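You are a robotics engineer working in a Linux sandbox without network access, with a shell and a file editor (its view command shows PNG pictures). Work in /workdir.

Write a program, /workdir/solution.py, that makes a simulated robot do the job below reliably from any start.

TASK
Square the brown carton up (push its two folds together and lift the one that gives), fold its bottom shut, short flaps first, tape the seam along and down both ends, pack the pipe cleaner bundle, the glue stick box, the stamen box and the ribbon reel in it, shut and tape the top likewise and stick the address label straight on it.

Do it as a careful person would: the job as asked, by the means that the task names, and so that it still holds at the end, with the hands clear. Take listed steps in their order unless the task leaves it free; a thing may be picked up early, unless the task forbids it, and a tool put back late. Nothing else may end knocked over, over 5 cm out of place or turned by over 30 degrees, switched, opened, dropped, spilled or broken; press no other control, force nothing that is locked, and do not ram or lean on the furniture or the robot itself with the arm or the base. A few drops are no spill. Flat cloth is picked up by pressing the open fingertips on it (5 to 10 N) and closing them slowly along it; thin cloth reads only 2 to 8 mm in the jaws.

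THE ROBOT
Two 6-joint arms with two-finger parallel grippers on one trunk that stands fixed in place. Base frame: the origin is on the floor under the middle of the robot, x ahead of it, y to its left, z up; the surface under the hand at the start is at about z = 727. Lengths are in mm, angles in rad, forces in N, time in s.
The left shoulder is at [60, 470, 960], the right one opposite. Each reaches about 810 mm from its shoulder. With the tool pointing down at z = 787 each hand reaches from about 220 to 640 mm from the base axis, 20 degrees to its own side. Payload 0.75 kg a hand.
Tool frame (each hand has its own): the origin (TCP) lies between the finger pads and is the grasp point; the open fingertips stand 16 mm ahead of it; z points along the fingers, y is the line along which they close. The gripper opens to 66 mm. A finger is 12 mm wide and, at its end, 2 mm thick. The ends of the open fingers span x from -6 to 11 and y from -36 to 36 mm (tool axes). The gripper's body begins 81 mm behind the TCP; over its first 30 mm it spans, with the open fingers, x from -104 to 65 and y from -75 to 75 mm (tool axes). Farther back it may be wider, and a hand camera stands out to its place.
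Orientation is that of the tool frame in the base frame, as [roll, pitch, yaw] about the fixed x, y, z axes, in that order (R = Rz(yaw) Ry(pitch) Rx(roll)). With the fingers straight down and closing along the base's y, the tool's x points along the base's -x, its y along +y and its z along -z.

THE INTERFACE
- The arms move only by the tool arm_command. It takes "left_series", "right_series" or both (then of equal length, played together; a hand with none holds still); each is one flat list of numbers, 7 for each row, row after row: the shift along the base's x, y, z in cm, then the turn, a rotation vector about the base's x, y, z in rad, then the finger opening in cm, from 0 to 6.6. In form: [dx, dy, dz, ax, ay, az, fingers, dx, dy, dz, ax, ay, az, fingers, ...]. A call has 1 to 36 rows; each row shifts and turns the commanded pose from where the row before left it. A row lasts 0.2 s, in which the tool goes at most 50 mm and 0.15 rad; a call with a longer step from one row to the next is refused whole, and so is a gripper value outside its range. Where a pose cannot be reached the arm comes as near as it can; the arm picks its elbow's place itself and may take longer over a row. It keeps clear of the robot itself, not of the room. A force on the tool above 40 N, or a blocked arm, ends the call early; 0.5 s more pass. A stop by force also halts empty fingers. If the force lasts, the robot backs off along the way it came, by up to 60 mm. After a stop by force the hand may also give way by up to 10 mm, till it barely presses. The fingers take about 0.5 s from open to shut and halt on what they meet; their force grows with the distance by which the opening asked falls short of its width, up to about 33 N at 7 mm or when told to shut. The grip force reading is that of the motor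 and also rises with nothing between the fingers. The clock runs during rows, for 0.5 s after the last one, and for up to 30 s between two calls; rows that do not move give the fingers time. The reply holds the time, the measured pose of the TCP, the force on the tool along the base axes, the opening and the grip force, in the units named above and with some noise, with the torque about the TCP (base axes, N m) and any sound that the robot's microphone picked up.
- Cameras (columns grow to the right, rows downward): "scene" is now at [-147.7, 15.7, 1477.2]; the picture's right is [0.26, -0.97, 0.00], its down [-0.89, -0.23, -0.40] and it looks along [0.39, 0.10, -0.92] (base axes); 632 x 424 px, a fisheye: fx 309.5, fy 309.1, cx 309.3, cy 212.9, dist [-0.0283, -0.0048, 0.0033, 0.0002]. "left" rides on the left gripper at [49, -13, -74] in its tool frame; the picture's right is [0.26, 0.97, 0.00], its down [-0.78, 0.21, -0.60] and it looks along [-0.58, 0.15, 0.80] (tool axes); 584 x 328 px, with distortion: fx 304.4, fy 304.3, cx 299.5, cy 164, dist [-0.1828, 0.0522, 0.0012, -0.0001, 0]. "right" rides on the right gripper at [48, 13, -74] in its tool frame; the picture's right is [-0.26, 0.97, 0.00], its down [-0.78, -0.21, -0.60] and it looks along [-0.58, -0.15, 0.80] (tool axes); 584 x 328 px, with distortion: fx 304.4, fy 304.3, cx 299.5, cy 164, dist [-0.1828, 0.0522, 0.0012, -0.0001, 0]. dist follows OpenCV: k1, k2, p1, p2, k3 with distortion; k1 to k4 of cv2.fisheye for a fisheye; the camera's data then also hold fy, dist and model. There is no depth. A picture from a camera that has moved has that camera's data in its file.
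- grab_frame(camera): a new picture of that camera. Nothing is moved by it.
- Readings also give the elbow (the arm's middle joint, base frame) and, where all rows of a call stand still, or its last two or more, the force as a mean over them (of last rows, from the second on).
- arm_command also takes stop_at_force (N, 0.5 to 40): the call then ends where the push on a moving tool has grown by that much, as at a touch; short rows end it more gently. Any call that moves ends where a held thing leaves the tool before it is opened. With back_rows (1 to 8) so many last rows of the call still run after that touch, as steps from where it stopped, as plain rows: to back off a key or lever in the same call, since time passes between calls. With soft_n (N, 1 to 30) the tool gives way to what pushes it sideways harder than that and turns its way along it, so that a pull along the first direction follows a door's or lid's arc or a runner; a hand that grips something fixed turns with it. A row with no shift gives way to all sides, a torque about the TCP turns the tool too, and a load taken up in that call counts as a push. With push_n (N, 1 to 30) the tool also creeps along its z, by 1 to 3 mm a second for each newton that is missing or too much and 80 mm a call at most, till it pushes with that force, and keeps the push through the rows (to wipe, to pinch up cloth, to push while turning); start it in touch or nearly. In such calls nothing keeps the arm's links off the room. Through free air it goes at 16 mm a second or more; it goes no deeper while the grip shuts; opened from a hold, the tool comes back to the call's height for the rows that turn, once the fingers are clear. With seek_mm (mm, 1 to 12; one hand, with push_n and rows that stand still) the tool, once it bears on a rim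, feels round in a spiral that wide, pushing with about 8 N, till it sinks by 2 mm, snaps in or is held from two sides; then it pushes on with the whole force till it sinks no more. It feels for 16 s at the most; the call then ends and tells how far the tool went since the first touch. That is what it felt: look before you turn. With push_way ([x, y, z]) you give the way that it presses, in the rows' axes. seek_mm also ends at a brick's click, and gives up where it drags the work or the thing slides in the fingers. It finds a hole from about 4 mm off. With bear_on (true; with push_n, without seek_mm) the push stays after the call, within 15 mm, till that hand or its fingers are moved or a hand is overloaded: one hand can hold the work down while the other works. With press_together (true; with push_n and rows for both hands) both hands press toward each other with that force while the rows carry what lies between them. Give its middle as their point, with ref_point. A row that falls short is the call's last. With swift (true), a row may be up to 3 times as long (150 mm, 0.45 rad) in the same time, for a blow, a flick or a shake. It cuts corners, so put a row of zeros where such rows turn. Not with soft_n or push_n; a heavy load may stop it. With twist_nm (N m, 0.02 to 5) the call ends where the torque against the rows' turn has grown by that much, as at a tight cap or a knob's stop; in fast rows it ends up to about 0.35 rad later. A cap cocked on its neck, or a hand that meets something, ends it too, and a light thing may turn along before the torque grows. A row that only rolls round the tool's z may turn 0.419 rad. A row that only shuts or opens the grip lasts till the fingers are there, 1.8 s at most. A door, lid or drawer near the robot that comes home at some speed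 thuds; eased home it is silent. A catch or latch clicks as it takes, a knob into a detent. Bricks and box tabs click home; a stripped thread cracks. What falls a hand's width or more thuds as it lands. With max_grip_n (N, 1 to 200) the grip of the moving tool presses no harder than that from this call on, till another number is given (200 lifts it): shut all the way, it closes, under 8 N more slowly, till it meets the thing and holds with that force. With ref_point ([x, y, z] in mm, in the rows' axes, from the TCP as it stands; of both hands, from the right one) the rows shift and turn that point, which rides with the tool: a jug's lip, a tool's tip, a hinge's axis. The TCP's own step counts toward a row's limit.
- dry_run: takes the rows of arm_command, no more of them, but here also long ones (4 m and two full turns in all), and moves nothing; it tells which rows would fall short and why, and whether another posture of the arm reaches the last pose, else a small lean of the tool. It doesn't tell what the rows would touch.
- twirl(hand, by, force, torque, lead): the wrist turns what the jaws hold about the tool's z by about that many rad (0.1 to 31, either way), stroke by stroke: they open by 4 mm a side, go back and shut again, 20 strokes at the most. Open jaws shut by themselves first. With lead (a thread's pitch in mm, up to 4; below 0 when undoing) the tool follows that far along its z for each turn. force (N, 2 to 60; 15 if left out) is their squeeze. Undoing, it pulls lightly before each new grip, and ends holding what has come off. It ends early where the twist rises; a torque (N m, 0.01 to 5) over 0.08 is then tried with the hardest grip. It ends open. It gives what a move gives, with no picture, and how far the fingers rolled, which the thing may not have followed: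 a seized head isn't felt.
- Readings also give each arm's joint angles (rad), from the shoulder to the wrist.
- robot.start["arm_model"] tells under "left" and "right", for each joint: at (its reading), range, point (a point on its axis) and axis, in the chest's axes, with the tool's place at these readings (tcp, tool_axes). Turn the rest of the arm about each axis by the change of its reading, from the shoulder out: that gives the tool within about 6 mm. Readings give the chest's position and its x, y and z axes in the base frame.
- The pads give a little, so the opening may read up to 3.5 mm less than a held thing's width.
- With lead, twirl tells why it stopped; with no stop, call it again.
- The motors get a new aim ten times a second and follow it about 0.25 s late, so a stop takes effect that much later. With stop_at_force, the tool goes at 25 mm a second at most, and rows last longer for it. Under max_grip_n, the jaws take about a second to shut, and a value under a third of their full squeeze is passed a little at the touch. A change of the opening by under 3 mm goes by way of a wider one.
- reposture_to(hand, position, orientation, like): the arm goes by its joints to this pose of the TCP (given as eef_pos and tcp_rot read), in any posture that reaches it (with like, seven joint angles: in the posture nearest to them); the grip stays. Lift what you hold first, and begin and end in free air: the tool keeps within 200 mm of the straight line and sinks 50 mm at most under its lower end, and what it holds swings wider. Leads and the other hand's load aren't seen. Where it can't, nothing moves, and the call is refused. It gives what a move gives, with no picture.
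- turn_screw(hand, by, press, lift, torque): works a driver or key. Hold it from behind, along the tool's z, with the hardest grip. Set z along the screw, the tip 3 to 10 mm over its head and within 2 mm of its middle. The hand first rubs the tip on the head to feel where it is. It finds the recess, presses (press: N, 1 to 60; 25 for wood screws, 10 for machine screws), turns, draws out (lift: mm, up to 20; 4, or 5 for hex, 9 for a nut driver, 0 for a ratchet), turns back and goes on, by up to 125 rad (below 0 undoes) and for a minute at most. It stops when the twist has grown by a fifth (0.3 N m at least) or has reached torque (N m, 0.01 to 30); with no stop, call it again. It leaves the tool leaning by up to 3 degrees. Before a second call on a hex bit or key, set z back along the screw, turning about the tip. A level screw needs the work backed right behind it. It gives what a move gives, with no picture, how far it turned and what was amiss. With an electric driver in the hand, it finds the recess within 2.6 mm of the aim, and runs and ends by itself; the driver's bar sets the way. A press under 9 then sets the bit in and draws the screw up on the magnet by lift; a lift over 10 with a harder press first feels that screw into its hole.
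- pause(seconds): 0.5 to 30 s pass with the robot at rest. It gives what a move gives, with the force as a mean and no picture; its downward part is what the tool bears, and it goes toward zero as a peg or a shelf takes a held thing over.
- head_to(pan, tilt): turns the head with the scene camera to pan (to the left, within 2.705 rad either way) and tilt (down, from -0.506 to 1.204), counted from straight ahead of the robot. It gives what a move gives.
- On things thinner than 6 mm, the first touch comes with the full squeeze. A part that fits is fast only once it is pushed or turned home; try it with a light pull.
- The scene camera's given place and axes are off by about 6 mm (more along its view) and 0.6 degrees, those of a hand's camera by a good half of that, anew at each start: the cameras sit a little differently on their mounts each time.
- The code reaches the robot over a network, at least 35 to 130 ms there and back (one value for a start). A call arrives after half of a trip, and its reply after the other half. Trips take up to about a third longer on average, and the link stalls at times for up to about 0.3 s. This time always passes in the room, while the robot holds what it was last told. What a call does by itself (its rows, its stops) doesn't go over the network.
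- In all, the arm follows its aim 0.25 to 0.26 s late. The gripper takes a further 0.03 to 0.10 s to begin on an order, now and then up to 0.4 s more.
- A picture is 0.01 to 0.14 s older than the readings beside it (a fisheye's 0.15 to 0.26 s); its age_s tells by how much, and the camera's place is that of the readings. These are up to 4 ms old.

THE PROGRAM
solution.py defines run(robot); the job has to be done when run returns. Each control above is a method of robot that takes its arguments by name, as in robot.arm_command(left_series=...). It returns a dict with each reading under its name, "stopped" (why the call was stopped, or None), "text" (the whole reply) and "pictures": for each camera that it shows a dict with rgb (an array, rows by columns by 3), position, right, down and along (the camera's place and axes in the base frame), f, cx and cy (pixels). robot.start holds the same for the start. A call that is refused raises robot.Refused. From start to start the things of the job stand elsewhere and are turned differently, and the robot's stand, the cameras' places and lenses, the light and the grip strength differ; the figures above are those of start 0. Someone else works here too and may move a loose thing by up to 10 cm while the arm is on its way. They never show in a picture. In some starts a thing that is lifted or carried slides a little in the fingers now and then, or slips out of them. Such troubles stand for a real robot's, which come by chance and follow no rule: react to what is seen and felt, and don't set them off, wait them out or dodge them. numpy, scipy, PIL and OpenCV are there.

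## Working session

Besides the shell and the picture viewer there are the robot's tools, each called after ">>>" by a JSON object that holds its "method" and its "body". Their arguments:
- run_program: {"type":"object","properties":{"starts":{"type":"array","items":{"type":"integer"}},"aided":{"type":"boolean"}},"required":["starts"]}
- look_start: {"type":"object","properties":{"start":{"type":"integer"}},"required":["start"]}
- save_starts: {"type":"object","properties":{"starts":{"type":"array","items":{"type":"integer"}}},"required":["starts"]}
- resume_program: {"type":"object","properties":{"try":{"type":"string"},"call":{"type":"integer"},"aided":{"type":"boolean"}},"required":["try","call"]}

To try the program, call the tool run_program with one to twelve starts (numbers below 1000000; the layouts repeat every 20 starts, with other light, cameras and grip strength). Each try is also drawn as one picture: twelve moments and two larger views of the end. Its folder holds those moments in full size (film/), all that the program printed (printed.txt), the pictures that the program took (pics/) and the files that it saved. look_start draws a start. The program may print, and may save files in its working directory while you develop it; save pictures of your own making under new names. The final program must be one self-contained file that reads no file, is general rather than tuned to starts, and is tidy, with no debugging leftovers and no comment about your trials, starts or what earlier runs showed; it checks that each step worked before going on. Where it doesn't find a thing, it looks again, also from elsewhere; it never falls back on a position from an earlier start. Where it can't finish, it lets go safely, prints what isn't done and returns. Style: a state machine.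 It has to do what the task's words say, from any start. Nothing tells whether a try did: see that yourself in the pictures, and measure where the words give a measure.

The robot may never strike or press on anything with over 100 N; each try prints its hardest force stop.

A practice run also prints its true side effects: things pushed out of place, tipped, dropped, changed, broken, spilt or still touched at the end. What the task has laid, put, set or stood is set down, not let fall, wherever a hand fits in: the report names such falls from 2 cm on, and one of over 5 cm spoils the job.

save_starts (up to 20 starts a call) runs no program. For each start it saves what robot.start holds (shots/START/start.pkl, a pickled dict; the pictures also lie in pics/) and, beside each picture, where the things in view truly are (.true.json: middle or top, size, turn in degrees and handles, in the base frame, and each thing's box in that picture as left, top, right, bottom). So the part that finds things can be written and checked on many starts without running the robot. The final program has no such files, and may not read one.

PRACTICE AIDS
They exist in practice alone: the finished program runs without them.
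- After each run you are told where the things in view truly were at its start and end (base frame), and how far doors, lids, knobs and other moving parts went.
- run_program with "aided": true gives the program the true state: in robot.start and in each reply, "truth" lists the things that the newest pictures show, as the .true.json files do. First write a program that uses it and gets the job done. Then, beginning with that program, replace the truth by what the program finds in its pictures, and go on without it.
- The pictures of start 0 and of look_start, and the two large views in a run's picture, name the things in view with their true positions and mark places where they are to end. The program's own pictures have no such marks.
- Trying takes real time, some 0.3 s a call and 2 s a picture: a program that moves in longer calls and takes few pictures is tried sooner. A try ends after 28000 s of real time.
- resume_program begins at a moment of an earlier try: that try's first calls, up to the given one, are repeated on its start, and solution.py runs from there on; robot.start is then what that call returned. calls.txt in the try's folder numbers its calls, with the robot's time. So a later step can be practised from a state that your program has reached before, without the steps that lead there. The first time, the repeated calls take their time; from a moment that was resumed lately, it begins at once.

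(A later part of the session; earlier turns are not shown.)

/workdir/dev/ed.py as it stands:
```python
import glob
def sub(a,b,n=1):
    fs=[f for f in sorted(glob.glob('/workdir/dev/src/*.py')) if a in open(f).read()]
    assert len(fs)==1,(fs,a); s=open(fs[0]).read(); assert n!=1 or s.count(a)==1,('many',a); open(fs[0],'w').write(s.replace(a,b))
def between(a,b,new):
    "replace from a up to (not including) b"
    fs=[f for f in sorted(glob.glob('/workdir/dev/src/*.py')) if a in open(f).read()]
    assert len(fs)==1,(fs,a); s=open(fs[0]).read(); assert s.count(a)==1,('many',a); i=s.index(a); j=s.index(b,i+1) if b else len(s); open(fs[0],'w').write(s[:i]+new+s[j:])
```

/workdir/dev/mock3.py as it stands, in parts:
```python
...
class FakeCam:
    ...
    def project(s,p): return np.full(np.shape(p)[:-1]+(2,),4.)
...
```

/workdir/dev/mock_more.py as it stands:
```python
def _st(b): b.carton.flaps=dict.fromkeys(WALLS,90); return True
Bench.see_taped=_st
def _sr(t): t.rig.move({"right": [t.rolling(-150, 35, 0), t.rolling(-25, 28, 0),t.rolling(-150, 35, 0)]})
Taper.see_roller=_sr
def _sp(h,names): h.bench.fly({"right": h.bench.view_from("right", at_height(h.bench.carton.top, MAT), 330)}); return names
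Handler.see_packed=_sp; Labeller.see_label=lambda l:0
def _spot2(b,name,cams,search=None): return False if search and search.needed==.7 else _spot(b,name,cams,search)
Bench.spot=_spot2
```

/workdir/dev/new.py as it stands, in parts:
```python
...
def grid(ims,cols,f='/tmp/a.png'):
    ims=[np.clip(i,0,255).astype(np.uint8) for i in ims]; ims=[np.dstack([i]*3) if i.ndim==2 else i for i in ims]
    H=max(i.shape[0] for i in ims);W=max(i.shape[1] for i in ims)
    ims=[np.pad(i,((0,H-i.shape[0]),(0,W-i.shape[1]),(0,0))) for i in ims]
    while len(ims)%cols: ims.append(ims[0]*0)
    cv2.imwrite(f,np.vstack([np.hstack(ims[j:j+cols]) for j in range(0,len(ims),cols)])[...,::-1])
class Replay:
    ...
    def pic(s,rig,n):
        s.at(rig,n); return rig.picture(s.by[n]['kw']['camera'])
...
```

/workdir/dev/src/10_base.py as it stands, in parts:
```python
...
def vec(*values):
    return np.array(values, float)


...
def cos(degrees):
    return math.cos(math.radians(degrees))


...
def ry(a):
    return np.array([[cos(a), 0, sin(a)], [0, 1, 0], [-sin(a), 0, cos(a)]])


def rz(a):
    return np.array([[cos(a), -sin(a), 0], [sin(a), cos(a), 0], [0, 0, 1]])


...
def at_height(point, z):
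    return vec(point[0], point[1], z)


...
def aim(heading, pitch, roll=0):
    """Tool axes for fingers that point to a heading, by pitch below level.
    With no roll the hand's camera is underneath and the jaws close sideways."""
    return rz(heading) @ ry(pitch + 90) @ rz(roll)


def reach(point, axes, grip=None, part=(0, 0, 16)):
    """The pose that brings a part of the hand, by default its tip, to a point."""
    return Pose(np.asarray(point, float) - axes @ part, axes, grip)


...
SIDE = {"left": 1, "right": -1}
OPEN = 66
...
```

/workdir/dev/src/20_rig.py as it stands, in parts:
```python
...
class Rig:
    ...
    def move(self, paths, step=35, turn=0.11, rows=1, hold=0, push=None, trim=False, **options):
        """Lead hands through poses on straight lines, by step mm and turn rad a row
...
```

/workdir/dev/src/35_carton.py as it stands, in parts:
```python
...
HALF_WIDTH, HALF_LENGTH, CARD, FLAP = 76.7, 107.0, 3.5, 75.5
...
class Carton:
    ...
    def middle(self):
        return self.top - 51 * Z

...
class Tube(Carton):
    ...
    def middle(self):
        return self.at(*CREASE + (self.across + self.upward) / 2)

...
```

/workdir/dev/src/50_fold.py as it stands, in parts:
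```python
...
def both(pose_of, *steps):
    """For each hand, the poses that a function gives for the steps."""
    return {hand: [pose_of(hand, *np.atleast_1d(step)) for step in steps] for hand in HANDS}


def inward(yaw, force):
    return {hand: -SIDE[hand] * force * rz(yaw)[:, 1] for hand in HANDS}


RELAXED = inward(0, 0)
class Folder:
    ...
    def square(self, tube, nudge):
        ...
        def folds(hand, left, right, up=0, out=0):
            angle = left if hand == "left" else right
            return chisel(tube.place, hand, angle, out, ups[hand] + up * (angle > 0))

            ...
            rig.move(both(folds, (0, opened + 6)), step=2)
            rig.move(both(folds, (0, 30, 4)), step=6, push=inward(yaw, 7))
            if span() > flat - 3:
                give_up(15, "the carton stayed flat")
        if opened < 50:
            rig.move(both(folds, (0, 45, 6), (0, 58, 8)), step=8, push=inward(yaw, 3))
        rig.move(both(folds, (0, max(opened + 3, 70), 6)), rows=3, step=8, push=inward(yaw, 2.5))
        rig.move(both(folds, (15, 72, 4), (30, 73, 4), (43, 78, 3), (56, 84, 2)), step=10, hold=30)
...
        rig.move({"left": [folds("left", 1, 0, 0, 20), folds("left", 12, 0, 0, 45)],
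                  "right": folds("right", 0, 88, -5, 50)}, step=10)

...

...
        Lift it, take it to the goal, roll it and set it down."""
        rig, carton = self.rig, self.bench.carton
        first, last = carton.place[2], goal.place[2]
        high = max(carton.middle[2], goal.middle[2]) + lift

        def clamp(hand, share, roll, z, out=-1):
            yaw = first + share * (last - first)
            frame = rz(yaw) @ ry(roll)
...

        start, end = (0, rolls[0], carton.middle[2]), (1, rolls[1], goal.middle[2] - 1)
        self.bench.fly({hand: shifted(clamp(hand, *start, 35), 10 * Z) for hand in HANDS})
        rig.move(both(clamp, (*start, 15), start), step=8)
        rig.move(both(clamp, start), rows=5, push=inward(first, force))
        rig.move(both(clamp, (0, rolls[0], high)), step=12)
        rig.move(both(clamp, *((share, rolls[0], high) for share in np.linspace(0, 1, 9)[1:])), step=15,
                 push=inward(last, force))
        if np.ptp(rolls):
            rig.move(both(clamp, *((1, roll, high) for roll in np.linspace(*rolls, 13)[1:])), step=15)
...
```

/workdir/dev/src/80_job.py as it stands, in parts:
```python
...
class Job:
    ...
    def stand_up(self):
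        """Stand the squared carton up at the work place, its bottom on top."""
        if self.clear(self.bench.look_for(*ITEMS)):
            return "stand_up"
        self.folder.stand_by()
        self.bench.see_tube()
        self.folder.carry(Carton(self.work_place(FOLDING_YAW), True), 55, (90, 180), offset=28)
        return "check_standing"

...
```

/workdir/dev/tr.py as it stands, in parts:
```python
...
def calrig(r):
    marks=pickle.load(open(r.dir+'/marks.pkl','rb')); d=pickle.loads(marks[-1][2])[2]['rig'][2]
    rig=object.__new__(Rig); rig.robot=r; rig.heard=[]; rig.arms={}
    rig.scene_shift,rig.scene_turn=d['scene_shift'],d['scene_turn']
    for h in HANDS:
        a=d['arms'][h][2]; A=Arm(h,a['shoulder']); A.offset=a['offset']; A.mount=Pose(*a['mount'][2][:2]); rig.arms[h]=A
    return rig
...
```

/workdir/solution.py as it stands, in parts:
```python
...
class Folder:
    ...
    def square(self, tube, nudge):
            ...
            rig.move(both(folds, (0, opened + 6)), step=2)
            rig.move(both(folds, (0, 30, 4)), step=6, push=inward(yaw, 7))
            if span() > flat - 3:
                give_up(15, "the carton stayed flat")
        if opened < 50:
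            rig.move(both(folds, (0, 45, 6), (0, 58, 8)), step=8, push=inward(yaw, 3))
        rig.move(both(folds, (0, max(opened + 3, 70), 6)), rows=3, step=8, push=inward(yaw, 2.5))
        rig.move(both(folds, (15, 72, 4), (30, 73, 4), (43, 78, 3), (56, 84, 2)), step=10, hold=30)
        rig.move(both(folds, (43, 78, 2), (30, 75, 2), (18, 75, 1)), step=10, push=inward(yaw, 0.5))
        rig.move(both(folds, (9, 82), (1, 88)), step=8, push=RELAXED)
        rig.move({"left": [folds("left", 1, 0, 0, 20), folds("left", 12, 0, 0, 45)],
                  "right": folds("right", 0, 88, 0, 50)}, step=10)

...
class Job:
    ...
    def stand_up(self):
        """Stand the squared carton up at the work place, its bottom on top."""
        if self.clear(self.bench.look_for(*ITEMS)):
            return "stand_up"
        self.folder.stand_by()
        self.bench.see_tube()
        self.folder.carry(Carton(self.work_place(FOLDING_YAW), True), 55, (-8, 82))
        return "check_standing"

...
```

```bash
cd /workdir/dev
cat > /tmp/e.py <<'EOF'
exec(open('/workdir/dev/ed.py').read())
between("    def carry(self, goal, lift","        start, end = (0, rolls[0]",'''    def carry(self, goal, lift, rolls=(0, 0), force=8, offset=0):
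        """Clamp the carton by its end walls, offset from their middles. The right hand's two
        fingertips keep it square and turn it, on the left hand's shut tip as a pivot.
        Lift it, take it to the goal, roll it and set it down."""
        rig, carton = self.rig, self.bench.carton
        first, last = carton.place[2], goal.place[2]
        high = max(carton.middle[2], goal.middle[2]) + lift

        def clamp(hand, share, roll, z, out=-1):
            yaw = first + share * (last - first)
            frame = rz(yaw) @ ry(roll)
            point = (at_height(carton.middle + share * (goal.middle - carton.middle), z)
                     + frame @ (-offset, SIDE[hand] * (HALF_LENGTH + 2 + out), 0))
            if hand == "left":
                return reach(point, aim(np.clip(-80, yaw - 110, yaw - 75), 38), 0, (-5, 0, 16))
            return reach(point, frame @ aim(90, 44 * cos(roll)), OPEN, (2 - 7 * cos(roll), 0, 16))

''')
sub("55, (-8, 82))","55, (90, 180), offset=28)")
sub("rig.move(both(folds, (43, 78, 2), (30, 75, 2), (18, 75, 1)), step=10, push=inward(yaw, 0.5))",
    "rig.move(both(folds, (52, 82, -12), (35, 78, -14), (20, 78, -12)), step=8, push=inward(yaw, 0.5))")
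sub("rig.move(both(folds, (9, 82), (1, 88)), step=8, push=RELAXED)","rig.move(both(folds, (11, 82, -8), (2.5, 88, -5)), step=8, push=RELAXED)")
sub('folds("right", 0, 88, 0, 50)','folds("right", 0, 88, -5, 50)')
EOF
python3 /tmp/e.py; export OMP_NUM_THREADS=1; python3 mock3.py 7 16 0 11;  ./bld fails=2 tmax=700 roll=1 from=037_start7:stand_up
```

```text
7: t=921 calls=361 pics=60 cpu=29 pipe>[310 145 0] drag-1[-60 80]>[ 364 -294 3] pipe>None pipe>[310 115 0] carry165:ljump=-2.5 carry172:l-plat=-4.2 carry173:l-plat=-10.7
16: t=937 calls=372 pics=64 cpu=23 drag-1[-20 0]>[ 421 -180 -3] glue>[325 115 0] stam>[325 115 180] ribb>[400 70 45] carry165:ljump=-2.8 fetch63:rjump=-0.6 shut_flaps86:ljump=-0.9 carry164:ljump=-0.9 carry172:l-plat=-3.5 carry173:l-plat=-11.4
0: t=987 calls=393 pics=65 cpu=21 pipe>[370 175 0] drag1[ 0 120]>[ 356 -181 -23] drag-1[ 40 -40]>[ 377 -214 -14] drag1[-40 0]>[ 352 -217 -7] pipe>[355 10 45] stam>[265 130 225] carry165:ljump=-2.5 pack129:r-plat=-0.9 carry172:l-plat=-4.2 carry173:l-plat=-10.7 peel178:l-plat=1.4
11: t=968 calls=390 pics=68 cpu=27 drag-1[20 20]>[ 459 -143 26] drag1[ 0 20]>[ 456 -124 25] pipe>[340 115 0] glue>[355 100 0] stam>[280 130 0] ribb>[325 115 0] carry165:ljump=-2.8 fetch63:rjump=-1.0 shut_flaps86:ljump=-0.9 put_back68:rjump=-0.8 carry164:ljump=-0.9 carry172:l-plat=-3.5 carry173:l-plat=-11.4 peel178:l-plat=1.5
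resume 037_start7 72
```

```bash
cd /workdir/dev; cat > /tmp/e.py <<'EOF'
exec(open('/workdir/dev/ed.py').read())
sub("aim(np.clip(-80, yaw - 110, yaw - 75), 38), 0, (-5, 0, 16))","aim(yaw - 93, np.interp(yaw, (3, 20), (38, 66))), 0, (-5, 0, 16))")
EOF
python3 /tmp/e.py; export OMP_NUM_THREADS=1; python3 mock3.py 7 11;  ./bld fails=2 tmax=700 roll=1 from=037_start7:stand_up
```

```text
7: t=914 calls=361 pics=60 cpu=26 pipe>[310 145 0] drag-1[-60 80]>[ 364 -294 3] pipe>None pipe>[310 115 0]
11: t=961 calls=390 pics=68 cpu=25 drag-1[20 20]>[ 459 -143 26] drag1[ 0 20]>[ 456 -124 25] pipe>[340 115 0] glue>[355 100 0] stam>[280 130 0] ribb>[325 115 0] fetch63:rjump=-1.0 put_back68:rjump=-0.8 peel178:l-plat=1.5
resume 037_start7 72
```

```bash
cd /workdir/dev; ./bld fails=2 tmax=800 roll=1
```

```text
(no output)
```

>>> {"method": "run_program", "body": {"starts": [16,7,12], "aided": true}}

```text
start 16: the program ran to its end; ended at 537 s after 244 calls; force stops 0; side effects: none; picture: runs/038_start16/film.png
truly, at the start (base frame, mm): brown carton middle [433.0, -105.0, 729.0], turned -90.0 degrees; pipe cleaner bundle middle [383.0, 82.0, 737.0], turned 0.0 degrees; brown carton inside top [388.0, -105.0, 805.0], turned -90.0 degrees; glue stick box middle [363.0, 155.0, 734.0], turned -2.0 degrees; stamen box middle [376.0, 247.0, 739.0], turned -163.0 degrees; ribbon reel middle [488.0, 140.0, 737.0], turned 92.0 degrees; address label middle [556.0, 145.0, 800.0], turned -90.0 degrees; brown carton front bottom flap middle [344.0, -105.0, 729.0], turned to 0.0 degrees (shut 90.0, open 0.0); brown carton back bottom flap middle [344.0, -255.0, 738.0], turned to 0.0 degrees (shut 90.0, open 0.0); brown carton left bottom flap middle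 [348.0, -75.0, 735.0], turned to 0.0 degrees (shut 90.0, open 0.0); brown carton back wall middle [433.0, -255.0, 738.0], turned to 178.0 degrees (shut 90.0, open 0.0); brown carton left wall middle [433.0, -75.0, 735.0], turned to 2.0 degrees (shut 90.0, open 0.0); brown carton front top flap middle [522.0, -105.0, 729.0], turned to 0.0 degrees (shut 90.0, open 0.0); brown carton back top flap middle [522.0, -255.0, 738.0], turned to 0.0 degrees (shut 90.0, open 0.0); brown carton left top flap middle [518.0, -75.0, 735.0], turned to 0.0 degrees (shut 90.0, open 0.0); label feeder middle [594.0, 145.0, 762.0], turned -90.0 degrees
truly, at the end (base frame, mm): brown carton middle [444.0, -146.0, 779.0], turned -86.0 degrees; pipe cleaner bundle middle [375.0, -206.0, 747.0], turned -176.0 degrees; brown carton inside top [367.0, -152.0, 735.0], turned -86.0 degrees; glue stick box middle [396.0, 177.0, 734.0], turned 1.0 degrees; stamen box middle [376.0, 247.0, 739.0], turned -163.0 degrees; ribbon reel middle [488.0, 140.0, 737.0], turned 92.0 degrees; address label middle [556.0, 145.0, 800.0], turned -90.0 degrees; brown carton back top flap middle [262.0, -160.0, 855.0], turned to -48.6 degrees (shut 90.0, open 0.0); brown carton left top flap middle [359.0, -46.0, 864.0], turned to 0.0 degrees (shut 90.0, open 0.0); brown carton right top flap middle [376.0, -259.0, 864.0], turned to 0.0 degrees (shut 90.0, open 0.0); brown carton front top flap middle [472.0, -144.0, 856.0], turned to -47.8 degrees (shut 90.0, open 0.0); brown carton back wall middle [291.0, -158.0, 779.0], turned to 90.1 degrees (shut 90.0, open 0.0); brown carton left wall middle [359.0, -46.0, 779.0], turned to 89.9 degrees (shut 90.0, open 0.0); brown carton right wall middle [376.0, -259.0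, 779.0], turned to 89.9 degrees (shut 90.0, open 0.0); brown carton back bottom flap middle [329.0, -155.0, 729.0], turned to 90.0 degrees (shut 90.0, open 0.0); brown carton left bottom flap middle [362.0, -84.0, 733.0], turned to 89.8 degrees (shut 90.0, open 0.0)
truly, parts that move: brown carton front bottom flap turns from 90 (shut) to 0 (open) degrees: 0 at the start, 0 to 90.3 on the way, 90.1 at the end; brown carton back bottom flap turns from 90 (shut) to 0 (open) degrees: 0 at the start, -3.8 to 90.3 on the way, 90 at the end; brown carton left bottom flap turns from 90 (shut) to 0 (open) degrees: 0 at the start, 0 to 129.5 on the way, 89.8 at the end; brown carton back wall turns from 90 (shut) to 0 (open) degrees: 178 at the start, 45 to 178 on the way, 90.1 at the end; brown carton left wall turns from 90 (shut) to 0 (open) degrees: 2 at the start, 2 to 135 on the way, 89.9 at the end; brown carton front top flap turns from 90 (shut) to 0 (open) degrees: 0 at the start, -96.4 to 3.9 on the way, -47.8 at the end; brown carton back top flap turns from 90 (shut) to 0 (open) degrees: 0 at the start, -98.2 to 3.6 on the way, -48.6 at the end; brown carton left top flap turns from 90 (shut) to 0 (open) degrees: 0 at the start, 0 to 0 on the way, 0 at the end

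start 7: the program ran to its end; ended at 240 s after 109 calls; force stops 0; side effects: none; picture: runs/038_start7/film.png
truly, at the start (base frame, mm): brown carton middle [388.0, -304.0, 729.0], turned -78.0 degrees; pipe cleaner bundle middle [313.0, -68.0, 737.0], turned -3.0 degrees; brown carton inside top [345.0, -313.0, 805.0], turned -78.0 degrees; glue stick box middle [304.0, -11.0, 734.0], turned -1.0 degrees; stamen box middle [291.0, 66.0, 739.0], turned -165.0 degrees; ribbon reel middle [386.0, 75.0, 737.0], turned 41.0 degrees; address label middle [513.0, -22.0, 800.0], turned -87.0 degrees; brown carton back wall middle [418.0, -451.0, 738.0], turned to 178.0 degrees (shut 90.0, open 0.0); label feeder middle [551.0, -20.0, 762.0], turned -87.0 degrees; brown carton back bottom flap middle [331.0, -469.0, 738.0], turned to 0.0 degrees (shut 90.0, open 0.0); brown carton back top flap middle [505.0, -433.0, 738.0], turned to 0.0 degrees (shut 90.0, open 0.0); brown carton left wall middle [382.0, -275.0, 735.0], turned to 2.0 degrees (shut 90.0, open 0.0); brown carton front bottom flap middle [301.0, -322.0, 729.0], turned to 0.0 degrees (shut 90.0, open 0.0); brown carton left bottom flap middle [299.0, -292.0, 735.0], turned to 0.0 degrees (shut 90.0, open 0.0); brown carton front top flap middle [475.0, -286.0, 729.0], turned to 0.0 degrees (shut 90.0, open 0.0); brown carton left top flap middle [466.0, -258.0, 735.0], turned to 0.0 degrees (shut 90.0, open 0.0)
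truly, at the end (base frame, mm): brown carton middle [356.0, -219.0, 853.0], turned -41.0 degrees; pipe cleaner bundle middle [512.0, 88.0, 737.0], turned 0.0 degrees; brown carton inside top [407.0, -162.0, 898.0], turned -41.0 degrees; glue stick box middle [304.0, -11.0, 734.0], turned -1.0 degrees; stamen box middle [291.0, 66.0, 739.0], turned -165.0 degrees; ribbon reel middle [386.0, 75.0, 737.0], turned 41.0 degrees; address label middle [513.0, -22.0, 800.0], turned -87.0 degrees; brown carton left bottom flap middle [346.0, -115.0, 938.0], turned to 0.0 degrees (shut 90.0, open 0.0); brown carton left wall middle [346.0, -115.0, 853.0], turned to 65.9 degrees (shut 90.0, open 0.0); brown carton front bottom flap middle [356.0, -219.0, 942.0], turned to 0.0 degrees (shut 90.0, open 0.0); brown carton right bottom flap middle [505.0, -258.0, 938.0], turned to 0.1 degrees (shut 90.0, open 0.0); brown carton back bottom flap middle [495.0, -154.0, 942.0], turned to -0.0 degrees (shut 90.0, open 0.0); brown carton right wall middle [505.0, -258.0, 853.0], turned to 65.9 degrees (shut 90.0, open 0.0); brown carton left top flap middle [346.0, -115.0, 769.0], turned to 0.0 degrees (shut 90.0, open 0.0); brown carton back wall middle [495.0, -154.0, 853.0], turned to 114.1 degrees (shut 90.0, open 0.0); blue tape gun middle [450.0, -657.0, 754.0], turned 12.0 degrees
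truly, parts that move: brown carton back wall turns from 90 (shut) to 0 (open) degrees: 178 at the start, 45 to 178 on the way, 114.1 at the end; brown carton back bottom flap turns from 90 (shut) to 0 (open) degrees: 0 at the start, 0 to 0 on the way, -0 at the end; brown carton back top flap turns from 90 (shut) to 0 (open) degrees: 0 at the start, 0 to 0.5 on the way, 0.5 at the end; brown carton left wall turns from 90 (shut) to 0 (open) degrees: 2 at the start, 2 to 135 on the way, 65.9 at the end; brown carton front bottom flap turns from 90 (shut) to 0 (open) degrees: 0 at the start, 0 to 0 on the way, 0 at the end; brown carton left bottom flap turns from 90 (shut) to 0 (open) degrees: 0 at the start, 0 to 0 on the way, 0 at the end; brown carton front top flap turns from 90 (shut) to 0 (open) degrees: 0 at the start, -0.7 to 0.1 on the way, -0.6 at the end; brown carton left top flap turns from 90 (shut) to 0 (open) degrees: 0 at the start, 0 to 0 on the way, 0 at the end

start 12: the program ran to its end; ended at 619 s after 282 calls; force stops 0; side effects: none; picture: runs/038_start12/film.png
truly, at the start (base frame, mm): brown carton middle [373.0, -198.0, 729.0], turned -91.0 degrees; pipe cleaner bundle middle [393.0, -8.0, 739.0], turned -36.0 degrees; brown carton inside top [329.0, -198.0, 805.0], turned -91.0 degrees; glue stick box middle [321.0, 139.0, 734.0], turned -9.0 degrees; stamen box middle [427.0, 111.0, 739.0], turned -167.0 degrees; ribbon reel middle [577.0, 37.0, 737.0], turned 5.0 degrees; address label middle [518.0, 145.0, 800.0], turned -93.0 degrees; brown carton back top flap middle [461.0, -349.0, 738.0], turned to 0.0 degrees (shut 90.0, open 0.0); brown carton back wall middle [372.0, -348.0, 738.0], turned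 to 178.0 degrees (shut 90.0, open 0.0); brown carton front top flap middle [462.0, -199.0, 729.0], turned to 0.0 degrees (shut 90.0, open 0.0); brown carton left top flap middle [459.0, -169.0, 735.0], turned to 0.0 degrees (shut 90.0, open 0.0); brown carton left wall middle [374.0, -168.0, 735.0], turned to 2.0 degrees (shut 90.0, open 0.0); brown carton back bottom flap middle [283.0, -347.0, 738.0], turned to 0.0 degrees (shut 90.0, open 0.0); blue tape gun middle [520.0, -559.0, 754.0], turned 13.0 degrees; label feeder middle [556.0, 143.0, 762.0], turned -93.0 degrees; brown carton front bottom flap middle [285.0, -197.0, 729.0], turned to 0.0 degrees (shut 90.0, open 0.0)
truly, at the end (base frame, mm): brown carton middle [422.0, -188.0, 779.0], turned -85.0 degrees; pipe cleaner bundle middle [352.0, -250.0, 747.0], turned 3.0 degrees; brown carton inside top [346.0, -194.0, 735.0], turned -85.0 degrees; glue stick box middle [340.0, -142.0, 743.0], turned 4.0 degrees; stamen box middle [314.0, -199.0, 745.0], turned -86.0 degrees; ribbon reel middle [577.0, 37.0, 737.0], turned 5.0 degrees; address label middle [518.0, 145.0, 800.0], turned -93.0 degrees; brown carton right top flap middle [354.0, -301.0, 864.0], turned to -0.0 degrees (shut 90.0, open 0.0); brown carton back top flap middle [240.0, -203.0, 855.0], turned to -48.8 degrees (shut 90.0, open 0.0); brown carton right wall middle [354.0, -301.0, 779.0], turned to 89.9 degrees (shut 90.0, open 0.0); hamper tray middle [416.0, 390.0, 740.0], turned -90.0 degrees
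truly, parts that move: brown carton back top flap turns from 90 (shut) to 0 (open) degrees: 0 at the start, -97.8 to 3.8 on the way, -48.8 at the end; brown carton back wall turns from 90 (shut) to 0 (open) degrees: 178 at the start, 45 to 178 on the way, 90.1 at the end; brown carton front top flap turns from 90 (shut) to 0 (open) degrees: 0 at the start, -96.4 to 3.2 on the way, -47.3 at the end; brown carton left top flap turns from 90 (shut) to 0 (open) degrees: 0 at the start, 0 to 0 on the way, 0 at the end; brown carton left wall turns from 90 (shut) to 0 (open) degrees: 2 at the start, 2 to 135 on the way, 89.9 at the end; brown carton back bottom flap turns from 90 (shut) to 0 (open) degrees: 0 at the start, -2.9 to 90.3 on the way, 90.1 at the end; brown carton front bottom flap turns from 90 (shut) to 0 (open) degrees: 0 at the start, -1.1 to 90.3 on the way, 90.1 at the end; brown carton left bottom flap turns from 90 (shut) to 0 (open) degrees: 0 at the start, 0 to 129.9 on the way, 89.8 at the end
```

```bash
cd /workdir/dev; ./pr 038_start16 170 | tail -n +6 | tr -s ' '; echo; ./pr 038_start7 170 | tail -n 17| tr -s ' '; echo;  ./pr 038_start12 190 | grep -v roller | tail -n 36| tr -s ' '
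```

```text
#39 69s == make_room -> square 
#53 111s == square -> check_square lw=79
#56 116s tube [ 432.4 -183.5 -6.8] 78 0.46
#56 116s == check_square -> stand_up lw=79
#58 123s spot ribbon reel True 1 [ 8.6 -0.7 0. ] 1.0
#60 129s tube [ 432.4 -183.5 -6.8] 78 0.46
#70 154s == stand_up -> check_standing ftf=2 lw=90
#72 159s fit [ 368. -155. 5.] err [ 8.4 -0.1 2.7] 0.35 [0, 0, 0, 0]
#72 159s == check_standing -> fold_short_flaps ftf=2 lw=90 rw=90
#74 161s fit [ 368. -155. 5.] err [ 8.4 -0.1 2.7] 0.35 [0, 0, 0, 0]
#78 176s == fold_short_flaps -> fold_long_flaps lbf=73 lw=92 rbf=73 rw=92
#80 180s fit [ 367. -159. 4.] err [ 5.4 -0.8 1.1] 0.42 [0, -4, 72, 78]
#98 224s == fold_long_flaps -> crease_long_flaps bbf=35 fbf=36 lbf=88 lw=88 rbf=88
#100 231s fit [ 362.5 -160. 4. ] err [ 3.9 -2.6 0.6] 0.37 [38, 36, 81, 85]
#104 244s == crease_long_flaps -> turn_for_taping bbf=49 fbf=49 lbf=88 lw=88 rbf=88
#106 248s fit [ 359. -160.5 3.2] err [ 4.4 -2.3 0.4] 0.41 [58, 44, 85, 85]
#115 262s == turn_for_taping -> fetch_gun bbf=48 fbf=48 lbf=87 lw=90 rbf=87
#118 272s spot tape gun True 1 [ 4. 0.3 -0.2] 0.99
#123 284s == fetch_gun -> tape bbf=48 fbf=48 lbf=87 lw=90 rbf=87
#124 284s fit [ 356. -158. 46.2] err [ 2.4 -0.8 1.7] 0.38 [50, 46, 81, 83]
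#131 304s roller [ 4.7 -24.1 30.4] true [ 7.7 -20.5 30.3] miss [4.7 0.9 2.4] F [ 5. -1. -2.] box [-5.4 -1.2 -1.7]
#133 306s roller [ 0.9 -151.3 36.3] true [ -2.5 -146.6 34.7] miss [ 0.9 -1.3 1.3] F [-4. 2. -8.] box [-5.4 -1.2 -1.7]
#133 306s grip [ 1.2 0. -0.8] -7.1
#134 308s roller [ 5.2 -139.9 -48.2] true [ 2.1 -134.6 -50.2] miss [ 5.2 -2.7 3.8] F [ 1. 0. -2.] box [-5.4 -1.2 -1.7]
#135 310s roller [ -2.1 -113.7 -51.8] true [ -5.9 -118.1 -55.8] miss [-2.1 7.6 0.2] F [ 5. -8. -3.] box [-5.4 -1.2 -1.7]
#136 312s TEXT ['heard: rip, rip'] 
#136 312s roller [ -3.6 -109.4 -10.6] true [ -6.9 -115.9 -15.8] miss [-3.6 11.8 -2.6] F [ 1. -6. -8.] box [-5.4 -1.2 -1.7]
#137 313s roller [ -1. -109.8 0.4] true [ -4.5 -117. -4.1] miss [-1. 11.5 -1.6] F [ 1. -1. -8.] box [-5.4 -1.2 -1.7]
#138 317s roller [ 3. -73.1 15.7] true [ -0.5 -70.8 12.4] miss [ 3. 18.9 3.2] F [ 6. -3. -0.] box [-5.4 -1.2 -1.7]
#139 318s TEXT ['heard: rip'] 
#139 318s roller [ 0. -72.6 15.3] true [ -3.3 -68.6 12.3] miss [ 0. 17.4 2.8] F [ 5. -3. 7.] box [-5.4 -1.2 -1.7]
#140 322s TEXT ['heard: rip, rip, rip'] 
#140 322s roller [-2.6 14.2 14. ] true [-5.7 17.1 12.1] miss [-2.6 14.2 1.5] F [-2. -2. 6.] box [-5.4 -1.2 -1.7]
#146 334s TEXT ['heard: rip, rip'] 
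#146 334s roller [-1. 54.3 13.5] true [-6.1 54. 11.8] miss [-1. 4.3 1. ] F [-3. -3. 4.] box [-4.4 -1.2 -1.7]
#147 337s TEXT ['heard: rip, rip'] 
#147 337s roller [ 0. 90.8 10.8] true [-8.2 89.1 11.1] miss [ 0. 2.8 -1.7] F [-3. -4. 2.] box [-4.4 -1.2 -1.7]
#148 338s TEXT ['heard: rip'] 
#148 338s roller [-5.3 98.7 13. ] true [-12.2 99.5 12.6] miss [-5.3 -1.3 0.5] F [-3. -5. -6.] box [-4.4 -1.2 -1.7]
#149 343s roller [ -6.3 123.9 -10.9] true [-11.3 125.2 -11.2] miss [-6.3 -1.3 1.1] F [-1. 0. -3.] box [-4.4 -1.2 -1.7]
#150 344s roller [ -8.3 111.4 -9.7] true [-16.8 123.9 -22.4] miss [-8.3 -9.8 4.3] F [ 5. 11. -4.] box [-4.4 -1.2 -1.7]
#151 346s roller [-10.4 108.5 -42.1] true [-17.9 123.2 -57.4] miss [-10.4 -12.8 9.9] F [ 0. 7. -2.] box [-4.8 -0.8 -1.2]
#152 349s TEXT ['heard: snap'] 
#152 349s roller [ -6.3 109.6 -45.2] true [-14.9 131.5 -56.6] miss [ -6.3 -11.6 6.8] F [ 5. 8. -2.] box [-3.8 -0.8 -1.2]
#153 351s roller [ -5.3 131.5 -51.5] true [-12.3 152.5 -62.2] miss [-5.3 -1.7 0.5] F [-4. -4. -6.] box [-3.8 -0.8 -1.2]
#154 353s roller [ -0.6 164. 57.2] true [ -2.6 184. 55.9] miss [-0.6 -1. -2.8] F [ 1. 1. -6.] box [-3.8 -0.8 -1.2]
#156 358s roller [ -1.3 -194.1 78.9] true [ -3.2 -177.8 77.1] miss [-1.3 -4.1 -1.1] F [-4. 3. -8.] box [-4.2 1.6 -0.8]
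#163 374s == tape -> check_tape bbf=90 fbf=90 lbf=90 lw=90 rbf=90 rw=90
#167 383s fit [ 357.5 -157. 44. ] err [ 5.7 -0.6 -1.4] 0.29 [90, 90, 90, 90]
#167 383s == check_tape -> turn_over bbf=90 fbf=90 lbf=90 lw=90 rbf=90 rw=90
#169 385s fit [ 357.5 -157. 44. ] err [ 5.7 -0.6 -1.4] 0.29 [90, 90, 90, 90]
#179 410s == turn_over -> spread_flaps bbf=90 fbf=90 lbf=90 lw=90 rw=90
#181 416s fit [ 364. -154. 4.2] err [3.4 0.2 1.4] 0.35 [0, -10, 2, 0]
#186 429s == spread_flaps -> spread_flaps bbf=90 btf=-49 fbf=90 ftf=-48 lbf=90 lw=90 rbf=90 rw=90
#188 432s fit [ 364.5 -149.5 3.2] err [5.2 1.4 0.4] 0.38 [-50, -46, 2, -2]
#188 432s == spread_flaps -> pack btf=-49 ftf=-48 lbf=90 lw=90 rbf=90 rw=90
#190 438s spot ribbon reel True 1 [ 8.5 -0.7 0. ] 1.0
#191 438s fit [ 364. -149.5 3.5] err [4.4 0.7 0.6] 0.38 [-50, -46, 2, -2]
#194 446s spot pipe cleaner bundle True 1 [ 4.9 -1.5 -0.4] 0.91
#197 451s pick pipe cleaner bundle right [346. 79. 753.] 38.2
#204 467s put [ 408.5 -196.9 763.1]
#205 470s == pack -> check_packed bbf=90 btf=-49 fbf=90 ftf=-48 lbf=90 lw=90 rbf=90 rw=90
#208 479s packed ['pipe cleaner bundle'] ('pipe', array([ 7.5, -57.1, 20. ]), -180, 0)
#208 479s == check_packed -> pack bbf=90 btf=-49 ftf=-48 lbf=90 lw=90 rw=90
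#210 484s spot ribbon reel True 1 [ 8.6 -0.5 0. ] 1.0
#211 484s fit [ 372.5 -152. 3.2] err [ 5. -0.1 -1.3] 0.38 [-50, -46, 2, -2]
#213 489s spot glue stick box True 1 [ 9.3 -0.8 -0.2] 0.73
#216 494s pick glue stick box left [367.5 155.4 746. ] 33.1
#221 500s put [355. 100. 746.]
#222 501s == pack -> pack bbf=90 btf=-49 fbf=90 ftf=-48 lbf=90 lw=90
#224 505s spot ribbon reel True 1 [ 8.7 -0.7 0. ] 1.0
#225 505s fit [ 372.5 -152. 3.2] err [ 5. -0.1 -1.3] 0.38 [-50, -46, 2, -2]
#228 512s spot glue stick box True 1 [ 5.1 -2.5 0.3] 0.67
#231 518s pick glue stick box right [320.1 96.8 749.9] 1.1
#231 518s == pack -> None bbf=90 btf=-49 fbf=90 ftf=-48 lbf=90 lw=90
#231 518s pack: the fingers missed the glue stick box
#239 530s packed [] ('pipe', array([ -0.6, -54.1, 20. ]), -179, 0)
#239 530s == check_packed -> None bbf=90 btf=-49 ftf=-48 lbf=90 lw=90 rw=90
#239 530s check_packed: the glue stick box is not in the carton

#56 111s spot pipe cleaner bundle True 1 [-9.3 -1.1 -0.7] 1.0
#56 111s flat [ 399.2 -382.6 11.2] err [-5.4 -5.6 -0.8]
#63 127s drag [ 399.2 -382.6 11.2] -1 [-60. 80.] plan [ 359.8 -300.1 2.4] got [ 365.1 -294.7 4. ]
#63 127s == make_room -> make_room lw=2
#65 129s spot pipe cleaner bundle True 1 [-9.5 -1.3 -0.3] 1.0
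#65 129s flat [ 360.5 -300.2 2.8] err [-4.7 -5.6 -1.2]
#65 129s == make_room -> square 
#85 179s == square -> check_square lw=86
#88 184s tube [ 365.5 -300.7 3.3] 87 0.44
#88 184s == check_square -> stand_up lw=86
#90 192s spot pipe cleaner bundle True 1 [-9.4 -0.8 -0.8] 1.0
#92 198s tube [ 366. -301.2 3. ] 87 0.43
#102 224s == stand_up -> check_standing lw=66
#104 230s fit [ 392. -189. -5.5] err [-52.3 22.6 -54.2] 0.02 [0, 0, 0, 0]
#104 230s fit [ 471. -177. -16.2] err [ 26.7 34.6 -64.9] 0.23 [0, 0, 0, 0]
#104 230s == check_standing -> None lw=66 rw=66
#104 230s check_standing: the carton does not look as it should

#212 494s put [325. 115. 746.]
#213 495s == pack -> pack bbf=90 fbf=90 lbf=90 lw=90
#215 499s spot glue stick box True 1 [ 7.1 2.2 -0.3] 0.89
#215 499s spot stamen box True 1 [7.5 1.4 0.5] 1.0
#215 499s spot ribbon reel True 1 [9.3 3.2 0. ] 0.97
#216 499s fit [ 353. -193.5 3.8] err [ 7.5 1.4 -0.8] 0.36 [-48, -56, 0, 2]
#219 507s spot glue stick box True 1 [6.5 2. 0.4] 0.74
#222 512s pick glue stick box right [320.9 108.6 749.9] 35.0
#229 525s put [ 348.7 -144.4 760. ]
#230 527s == pack -> check_packed bbf=90 btf=-49 fbf=90 ftf=-47 lbf=90 lw=90 rbf=90
#232 531s packed ['glue stick box'] ('pipe', array([ -4.7, -56.3, 20. ]), -1, 0) ('glue', array([-9.6, 52.2, 16. ]), 0, 0)
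#232 531s == check_packed -> pack bbf=90 btf=-49 ftf=-47 lbf=90 lw=90 rw=90
#234 536s spot stamen box True 1 [7.8 1.3 1. ] 1.0
#234 536s spot ribbon reel True 1 [9.2 3. 0. ] 0.97
#235 536s fit [ 353. -194. 4.] err [ 7.5 0.9 -0.6] 0.37 [-48, -56, 0, 2]
#237 541s spot stamen box True 1 [8.7 2.6 0.5] 1.0
#240 547s pick stamen box left [434.8 112.3 756. ] 46.6
#245 553s put [415. 70. 756.]
#246 554s == pack -> pack bbf=90 btf=-49 fbf=90 ftf=-47 lbf=90 lw=90
#248 558s spot stamen box True 1 [7.2 2.6 0.8] 1.0
#248 558s spot ribbon reel True 1 [9.2 3.2 0. ] 0.96
#249 558s fit [ 353. -194. 4.] err [ 7.5 0.9 -0.6] 0.37 [-48, -56, 0, 2]
#252 567s spot stamen box True 1 [6.4 2.5 0.4] 1.0
#255 572s pick stamen box right [404.6 66.3 756.5] 49.3
#262 585s put [ 323.1 -192.4 767.4]
#263 588s == pack -> check_packed bbf=90 btf=-49 fbf=90 ftf=-47 lbf=90 lw=90 rbf=90 rw=90
#266 598s packed ['stamen box'] ('pipe', array([ -4.9, -55.8, 20. ]), -1, 0) ('glue', array([-9.3, 52.8, 16. ]), 0, 0) ('stam', array([-39.3, -2.3, 18. ]), -90, 0)
#266 598s == check_packed -> pack bbf=90 btf=-49 ftf=-47 lbf=90 lw=90 rw=90
#268 603s spot ribbon reel True 1 [9.2 3. 0. ] 0.97
#269 603s fit [ 353. -194. 4.] err [ 7.5 0.9 -0.6] 0.37 [-48, -56, 0, 2]
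#269 603s == pack -> None btf=-49 rbf=90 rw=90
#269 603s pack: cannot get any item within the right hand's reach
#276 612s spot ribbon reel True 1 [9.2 3.2 0. ] 0.97
#277 612s fit [ 353. -194. 4.] err [ 7.5 0.9 -0.6] 0.37 [-48, -56, 0, 2]
#277 612s == pack -> None btf=-49 rbf=90 rw=90
#277 612s pack: cannot get any item within the right hand's reach
```

```bash
cd /workdir/dev; export OMP_NUM_THREADS=1; python3 tr.py 038_start7 93 102; echo; python3 tr.py 038_start16 61 70; cat > /tmp/v.py <<'EOF'
exec(open('/workdir/dev/tr.py').read().split("if __name__")[0])
ims=[]
for run,ns in(('038_start16',(167,)),('038_start12',None)):
    r=Replay(run); rig=calrig(r)
    if ns is None: ns=[int(l.split()[0][1:]) for l in open(r.dir+'/out.txt') if '== check_tape' in l]
    for n in ns:
        c=r.pic(rig,n); u=c.project(vec(360,-170,880)).astype(int)-55; ims.append(cv2.resize(c.rgb[u[1]:u[1]+110,u[0]:u[0]+110],None,fx=3,fy=3,interpolation=cv2.INTER_CUBIC))
top=np.hstack(ims)
a=r.pic(rig,266).rgb; b=r.pic(rig,268).rgb[60:390,20:620]
r=Replay('038_start16'); rig=calrig(r)
grid([top,r.pic(rig,132).rgb,b,a],2)
EOF
python3 /tmp/v.py
```

```text
 93  204 L[354.7 -81.3 839. ] F[-2 5 2] w0 R[372.1 -374.3 843.9] F[-3 1 2] w66 C[ 366 -224  729] y4 t0 lw=86
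 94  206 L[358.6 -119.4 829.5] F[-4 6 2] w0 R[369.1 -338.1 831.9] F[2 -2 -2] w66 C[ 366 -224  729] y4 t0 lw=88
 95  208 L[358.6 -118.9 827.9] F[-1 12 3] w0 R[368.6 -336.1 831.8] F[1 -10  0] w66 C[ 365 -228  729] y4 t0 lw=90
 96  210 L[354.5 -116.9 923. ] F[0 12 -4] w0 R[365.9 -333.8 934.5] F[4 -13 -4] w66 C[ 363 -226  827] y4 t2 lw=88
 97  212 L[353.9 -90. 924.6] F[5 6 -2] w0 R[367. -307.  935.4] F[3 -14 -4] w66 C[ 363 -199  828] y5 t2 lw=88
 98  218 L[353.6 -105.2 907. ] F[-3 5 1] w0 R[381.6 -291.2 902.8] F[-3 -1 0] w66 C[ 333 -196  883] y46 t77 lw=53
 99  219 L[354.9 -105.8 866. ] F[-1 1 2] w0 R[380.6 -289.2 863.6] F[0 -1 2] w66 C[ 351 -215  853] y49 t90 lw=62
100  220 L[353.6 -106.2 855. ] F[1 -1 3] w0 R[380.8 -289.1 848.3] F[1 -1 3] w66 C[ 356 -219  853] y49 t90 lw=65
101  222 L[384.1 -87.2 849.7] F[0 0 2] w0 R[392.1 -310.4 844.3] F[-3 -1 1] w66 C[ 356 -219  853] y49 t90 lw=66
102  224 L[380.4 -40.6 859.4] F[4 -5 -3] w0 R[395.5 -357.8 859.7] F[0 0 -3] w66 C[ 356 -219  853] y49 t90 lw=66

 61  134 L[456.6 22. 837.8] F[-3 3 1] w0 R[423.8 -268.5 843.1] F[-3 1 3] w66 C[ 436 -110  729] y-6 t0 lw=79
 62  136 L[453.9 -12.9 827.4] F[-6 4 1] w0 R[429.7 -233.3 831.9] F[-3 -2 2] w66 C[ 436 -110  729] y-6 t0 lw=84
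 63  138 L[456.2 -12.7 828.1] F[1 16 4] w0 R[430.6 -232.4 831.5] F[-3 -13  3] w66 C[ 438 -112  729] y-6 t0 lw=85
 64  140 L[453.2 -12.9 923.5] F[2 13 -4] w0 R[427.3 -229.8 935.4] F[0 -14 -3] w66 C[ 433 -121  828] y-6 t2 lw=88
 65  142 L[358.5 -42.5 927.1] F[5 8 -2] w0 R[367.2 -260.5 936.4] F[4 -12 -3] w66 C[ 357 -152  830] y3 t1 lw=89
 66  148 L[381.2 -44.7 904.3] F[0 13 0] w0 R[392.7 -269.8 902. ] F[-3 -13 -1] w66 C[ 279 -160  899] y3 t87 lw=91
 67  149 L[380.2 -42.8 858.5] F[1 13 1] w0 R[391.9 -267.2 860. ] F[1 -14  4] w66 C[ 279 -159  854] y3 t86 lw=91
 68  150 L[383.1 -41.7 849.9] F[0 14 4] w0 R[394.1 -266.5 851.5] F[2 -14  8] w66 C[ 281 -157  853] y2 t90 lw=90 ftf=4
 69  152 L[385.3 -42.3 848.3] F[0 1 2] w0 R[395.1 -267.4 846.5] F[0 0 1] w66 C[ 283 -158  853] y3 t90 lw=90
 70  154 L[381.7  3.1 860.4] F[4 -4 -3] w0 R[396.8 -314.  861. ] F[0 0 -3] w66 C[ 283 -158  853] y3 t90 lw=90
```

View /tmp/a.png

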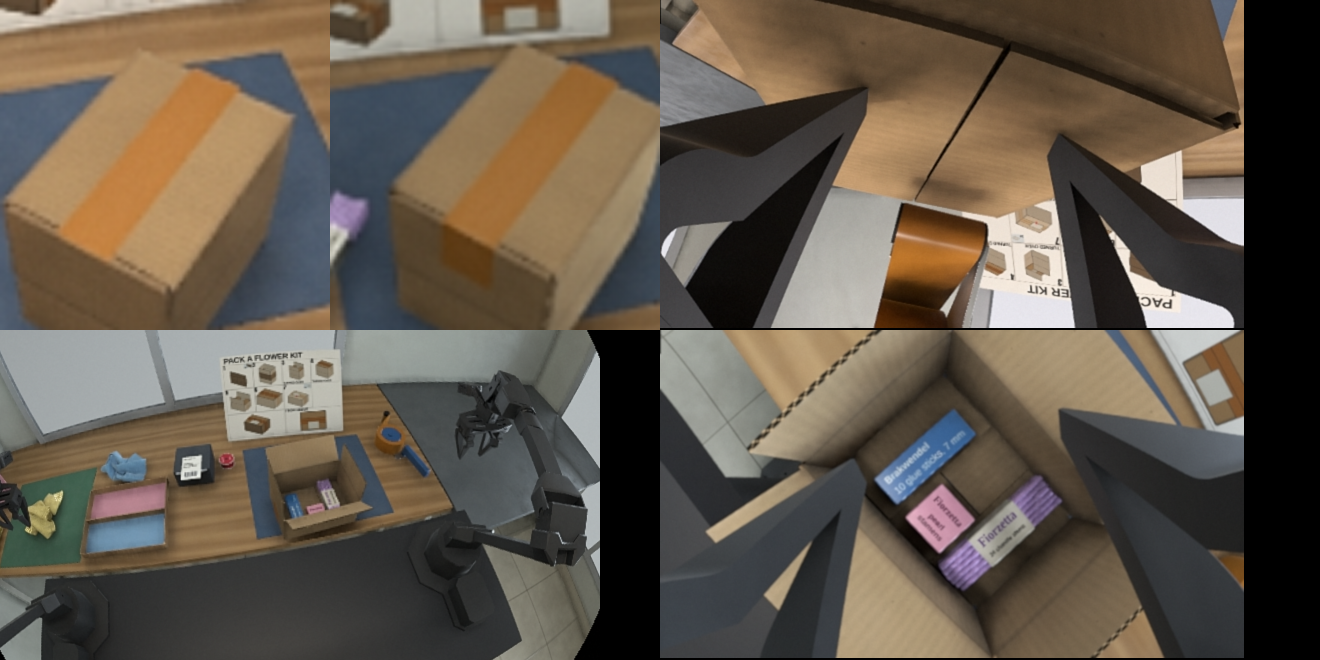

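```bash
cd /workdir/dev; export OMP_NUM_THREADS=1; ./pr 038_start12 150 | grep -A16 ' grip ' | tr -s ' '; cat > /tmp/v.py <<'EOF'
exec(open('/workdir/dev/tr.py').read().split("if __name__")[0])
r=Replay('038_start16'); rig=calrig(r)
c=r.pic(rig,167); u=c.project(vec(357,-157,880)+rz(44)@(0,-108,0)).astype(int)-30; ims=[]
for y in(-108,108):
    u=c.project(vec(357,-157,880)+rz(44)@(0,y,0)).astype(int)-30; im=c.rgb[u[1]:u[1]+60,u[0]:u[0]+60]
    ims.append(cv2.resize((im-im.mean((0,1)))*3+128,None,fx=4.8,fy=4.8,interpolation=cv2.INTER_CUBIC))
grid([np.hstack(ims)]+[r.pic(rig,n).rgb for n in(194,228,213)],2)
EOF
python3 /tmp/v.py
```

```text
#125 302s grip [-0.7 0. -0.8] -6.8
#126 303s roller [ 2.3 -140.1 -47.2] true [ -6.2 -132.9 -47.9] miss [ 2.3 -2.8 4.8] F [ 1. -0. -2.] box [-8.2 1.7 0.8]
#127 306s roller [ -0.6 -109.4 -51.5] true [ -7.7 -111.3 -54. ] miss [-0.6 11.9 0.5] F [ 4. -8. -4.] box [-10.2 -0.3 0.8]
#128 308s TEXT ['heard: rip, rip'] 
#128 308s roller [ -2.1 -106.3 -9.5] true [ -9.7 -112. -12.8] miss [-2.1 15. -1.5] F [ 2. -5. -7.] box [-11.2 -0.3 0.8]
#129 309s roller [ 1.8 -108.6 1.5] true [ -6.3 -112.3 -1.5] miss [ 1.8 12.7 -0.5] F [ 1. -2. -7.] box [-11.2 -0.3 0.8]
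#130 313s roller [ 2.7 -74.5 15.4] true [ -6.7 -71.7 13.6] miss [ 2.7 17.5 2.9] F [ 5. -3. -1.] box [-11.2 -0.3 0.8]
#131 314s TEXT ['heard: rip'] 
#131 314s roller [ -0. -74.2 13.6] true [ -7.6 -68.8 12.4] miss [-0. 15.8 1.1] F [ 3. -2. 6.] box [-10.2 -0.3 0.8]
#132 319s TEXT ['heard: rip, rip, rip'] 
#132 319s roller [-3.8 16.2 13.2] true [-10.7 22.3 12.3] miss [-3.8 16.2 0.7] F [ 1. -1. 2.] box [-10.2 -0.3 0.8]
#138 330s TEXT ['heard: rip, rip, rip'] 
#138 330s roller [ 1.5 56.4 12.9] true [-10.1 61.4 11.7] miss [1.5 6.4 0.4] F [-3. -3. 3.] box [-9.2 0.7 0.8]
#139 334s TEXT ['heard: rip'] 
#139 334s roller [ 0.6 93. 10.6] true [-12.5 93.7 12.1] miss [ 0.6 5. -1.9] F [-2. -4. 2.] box [-9.2 0.7 0.8]
#140 335s TEXT ['heard: rip'] 
#140 335s roller [-4.9 97.4 14.3] true [-16. 101.3 14. ] miss [-4.9 -2.6 1.8] F [-3. -4. -5.] box [-9.2 0.7 0.8]
```

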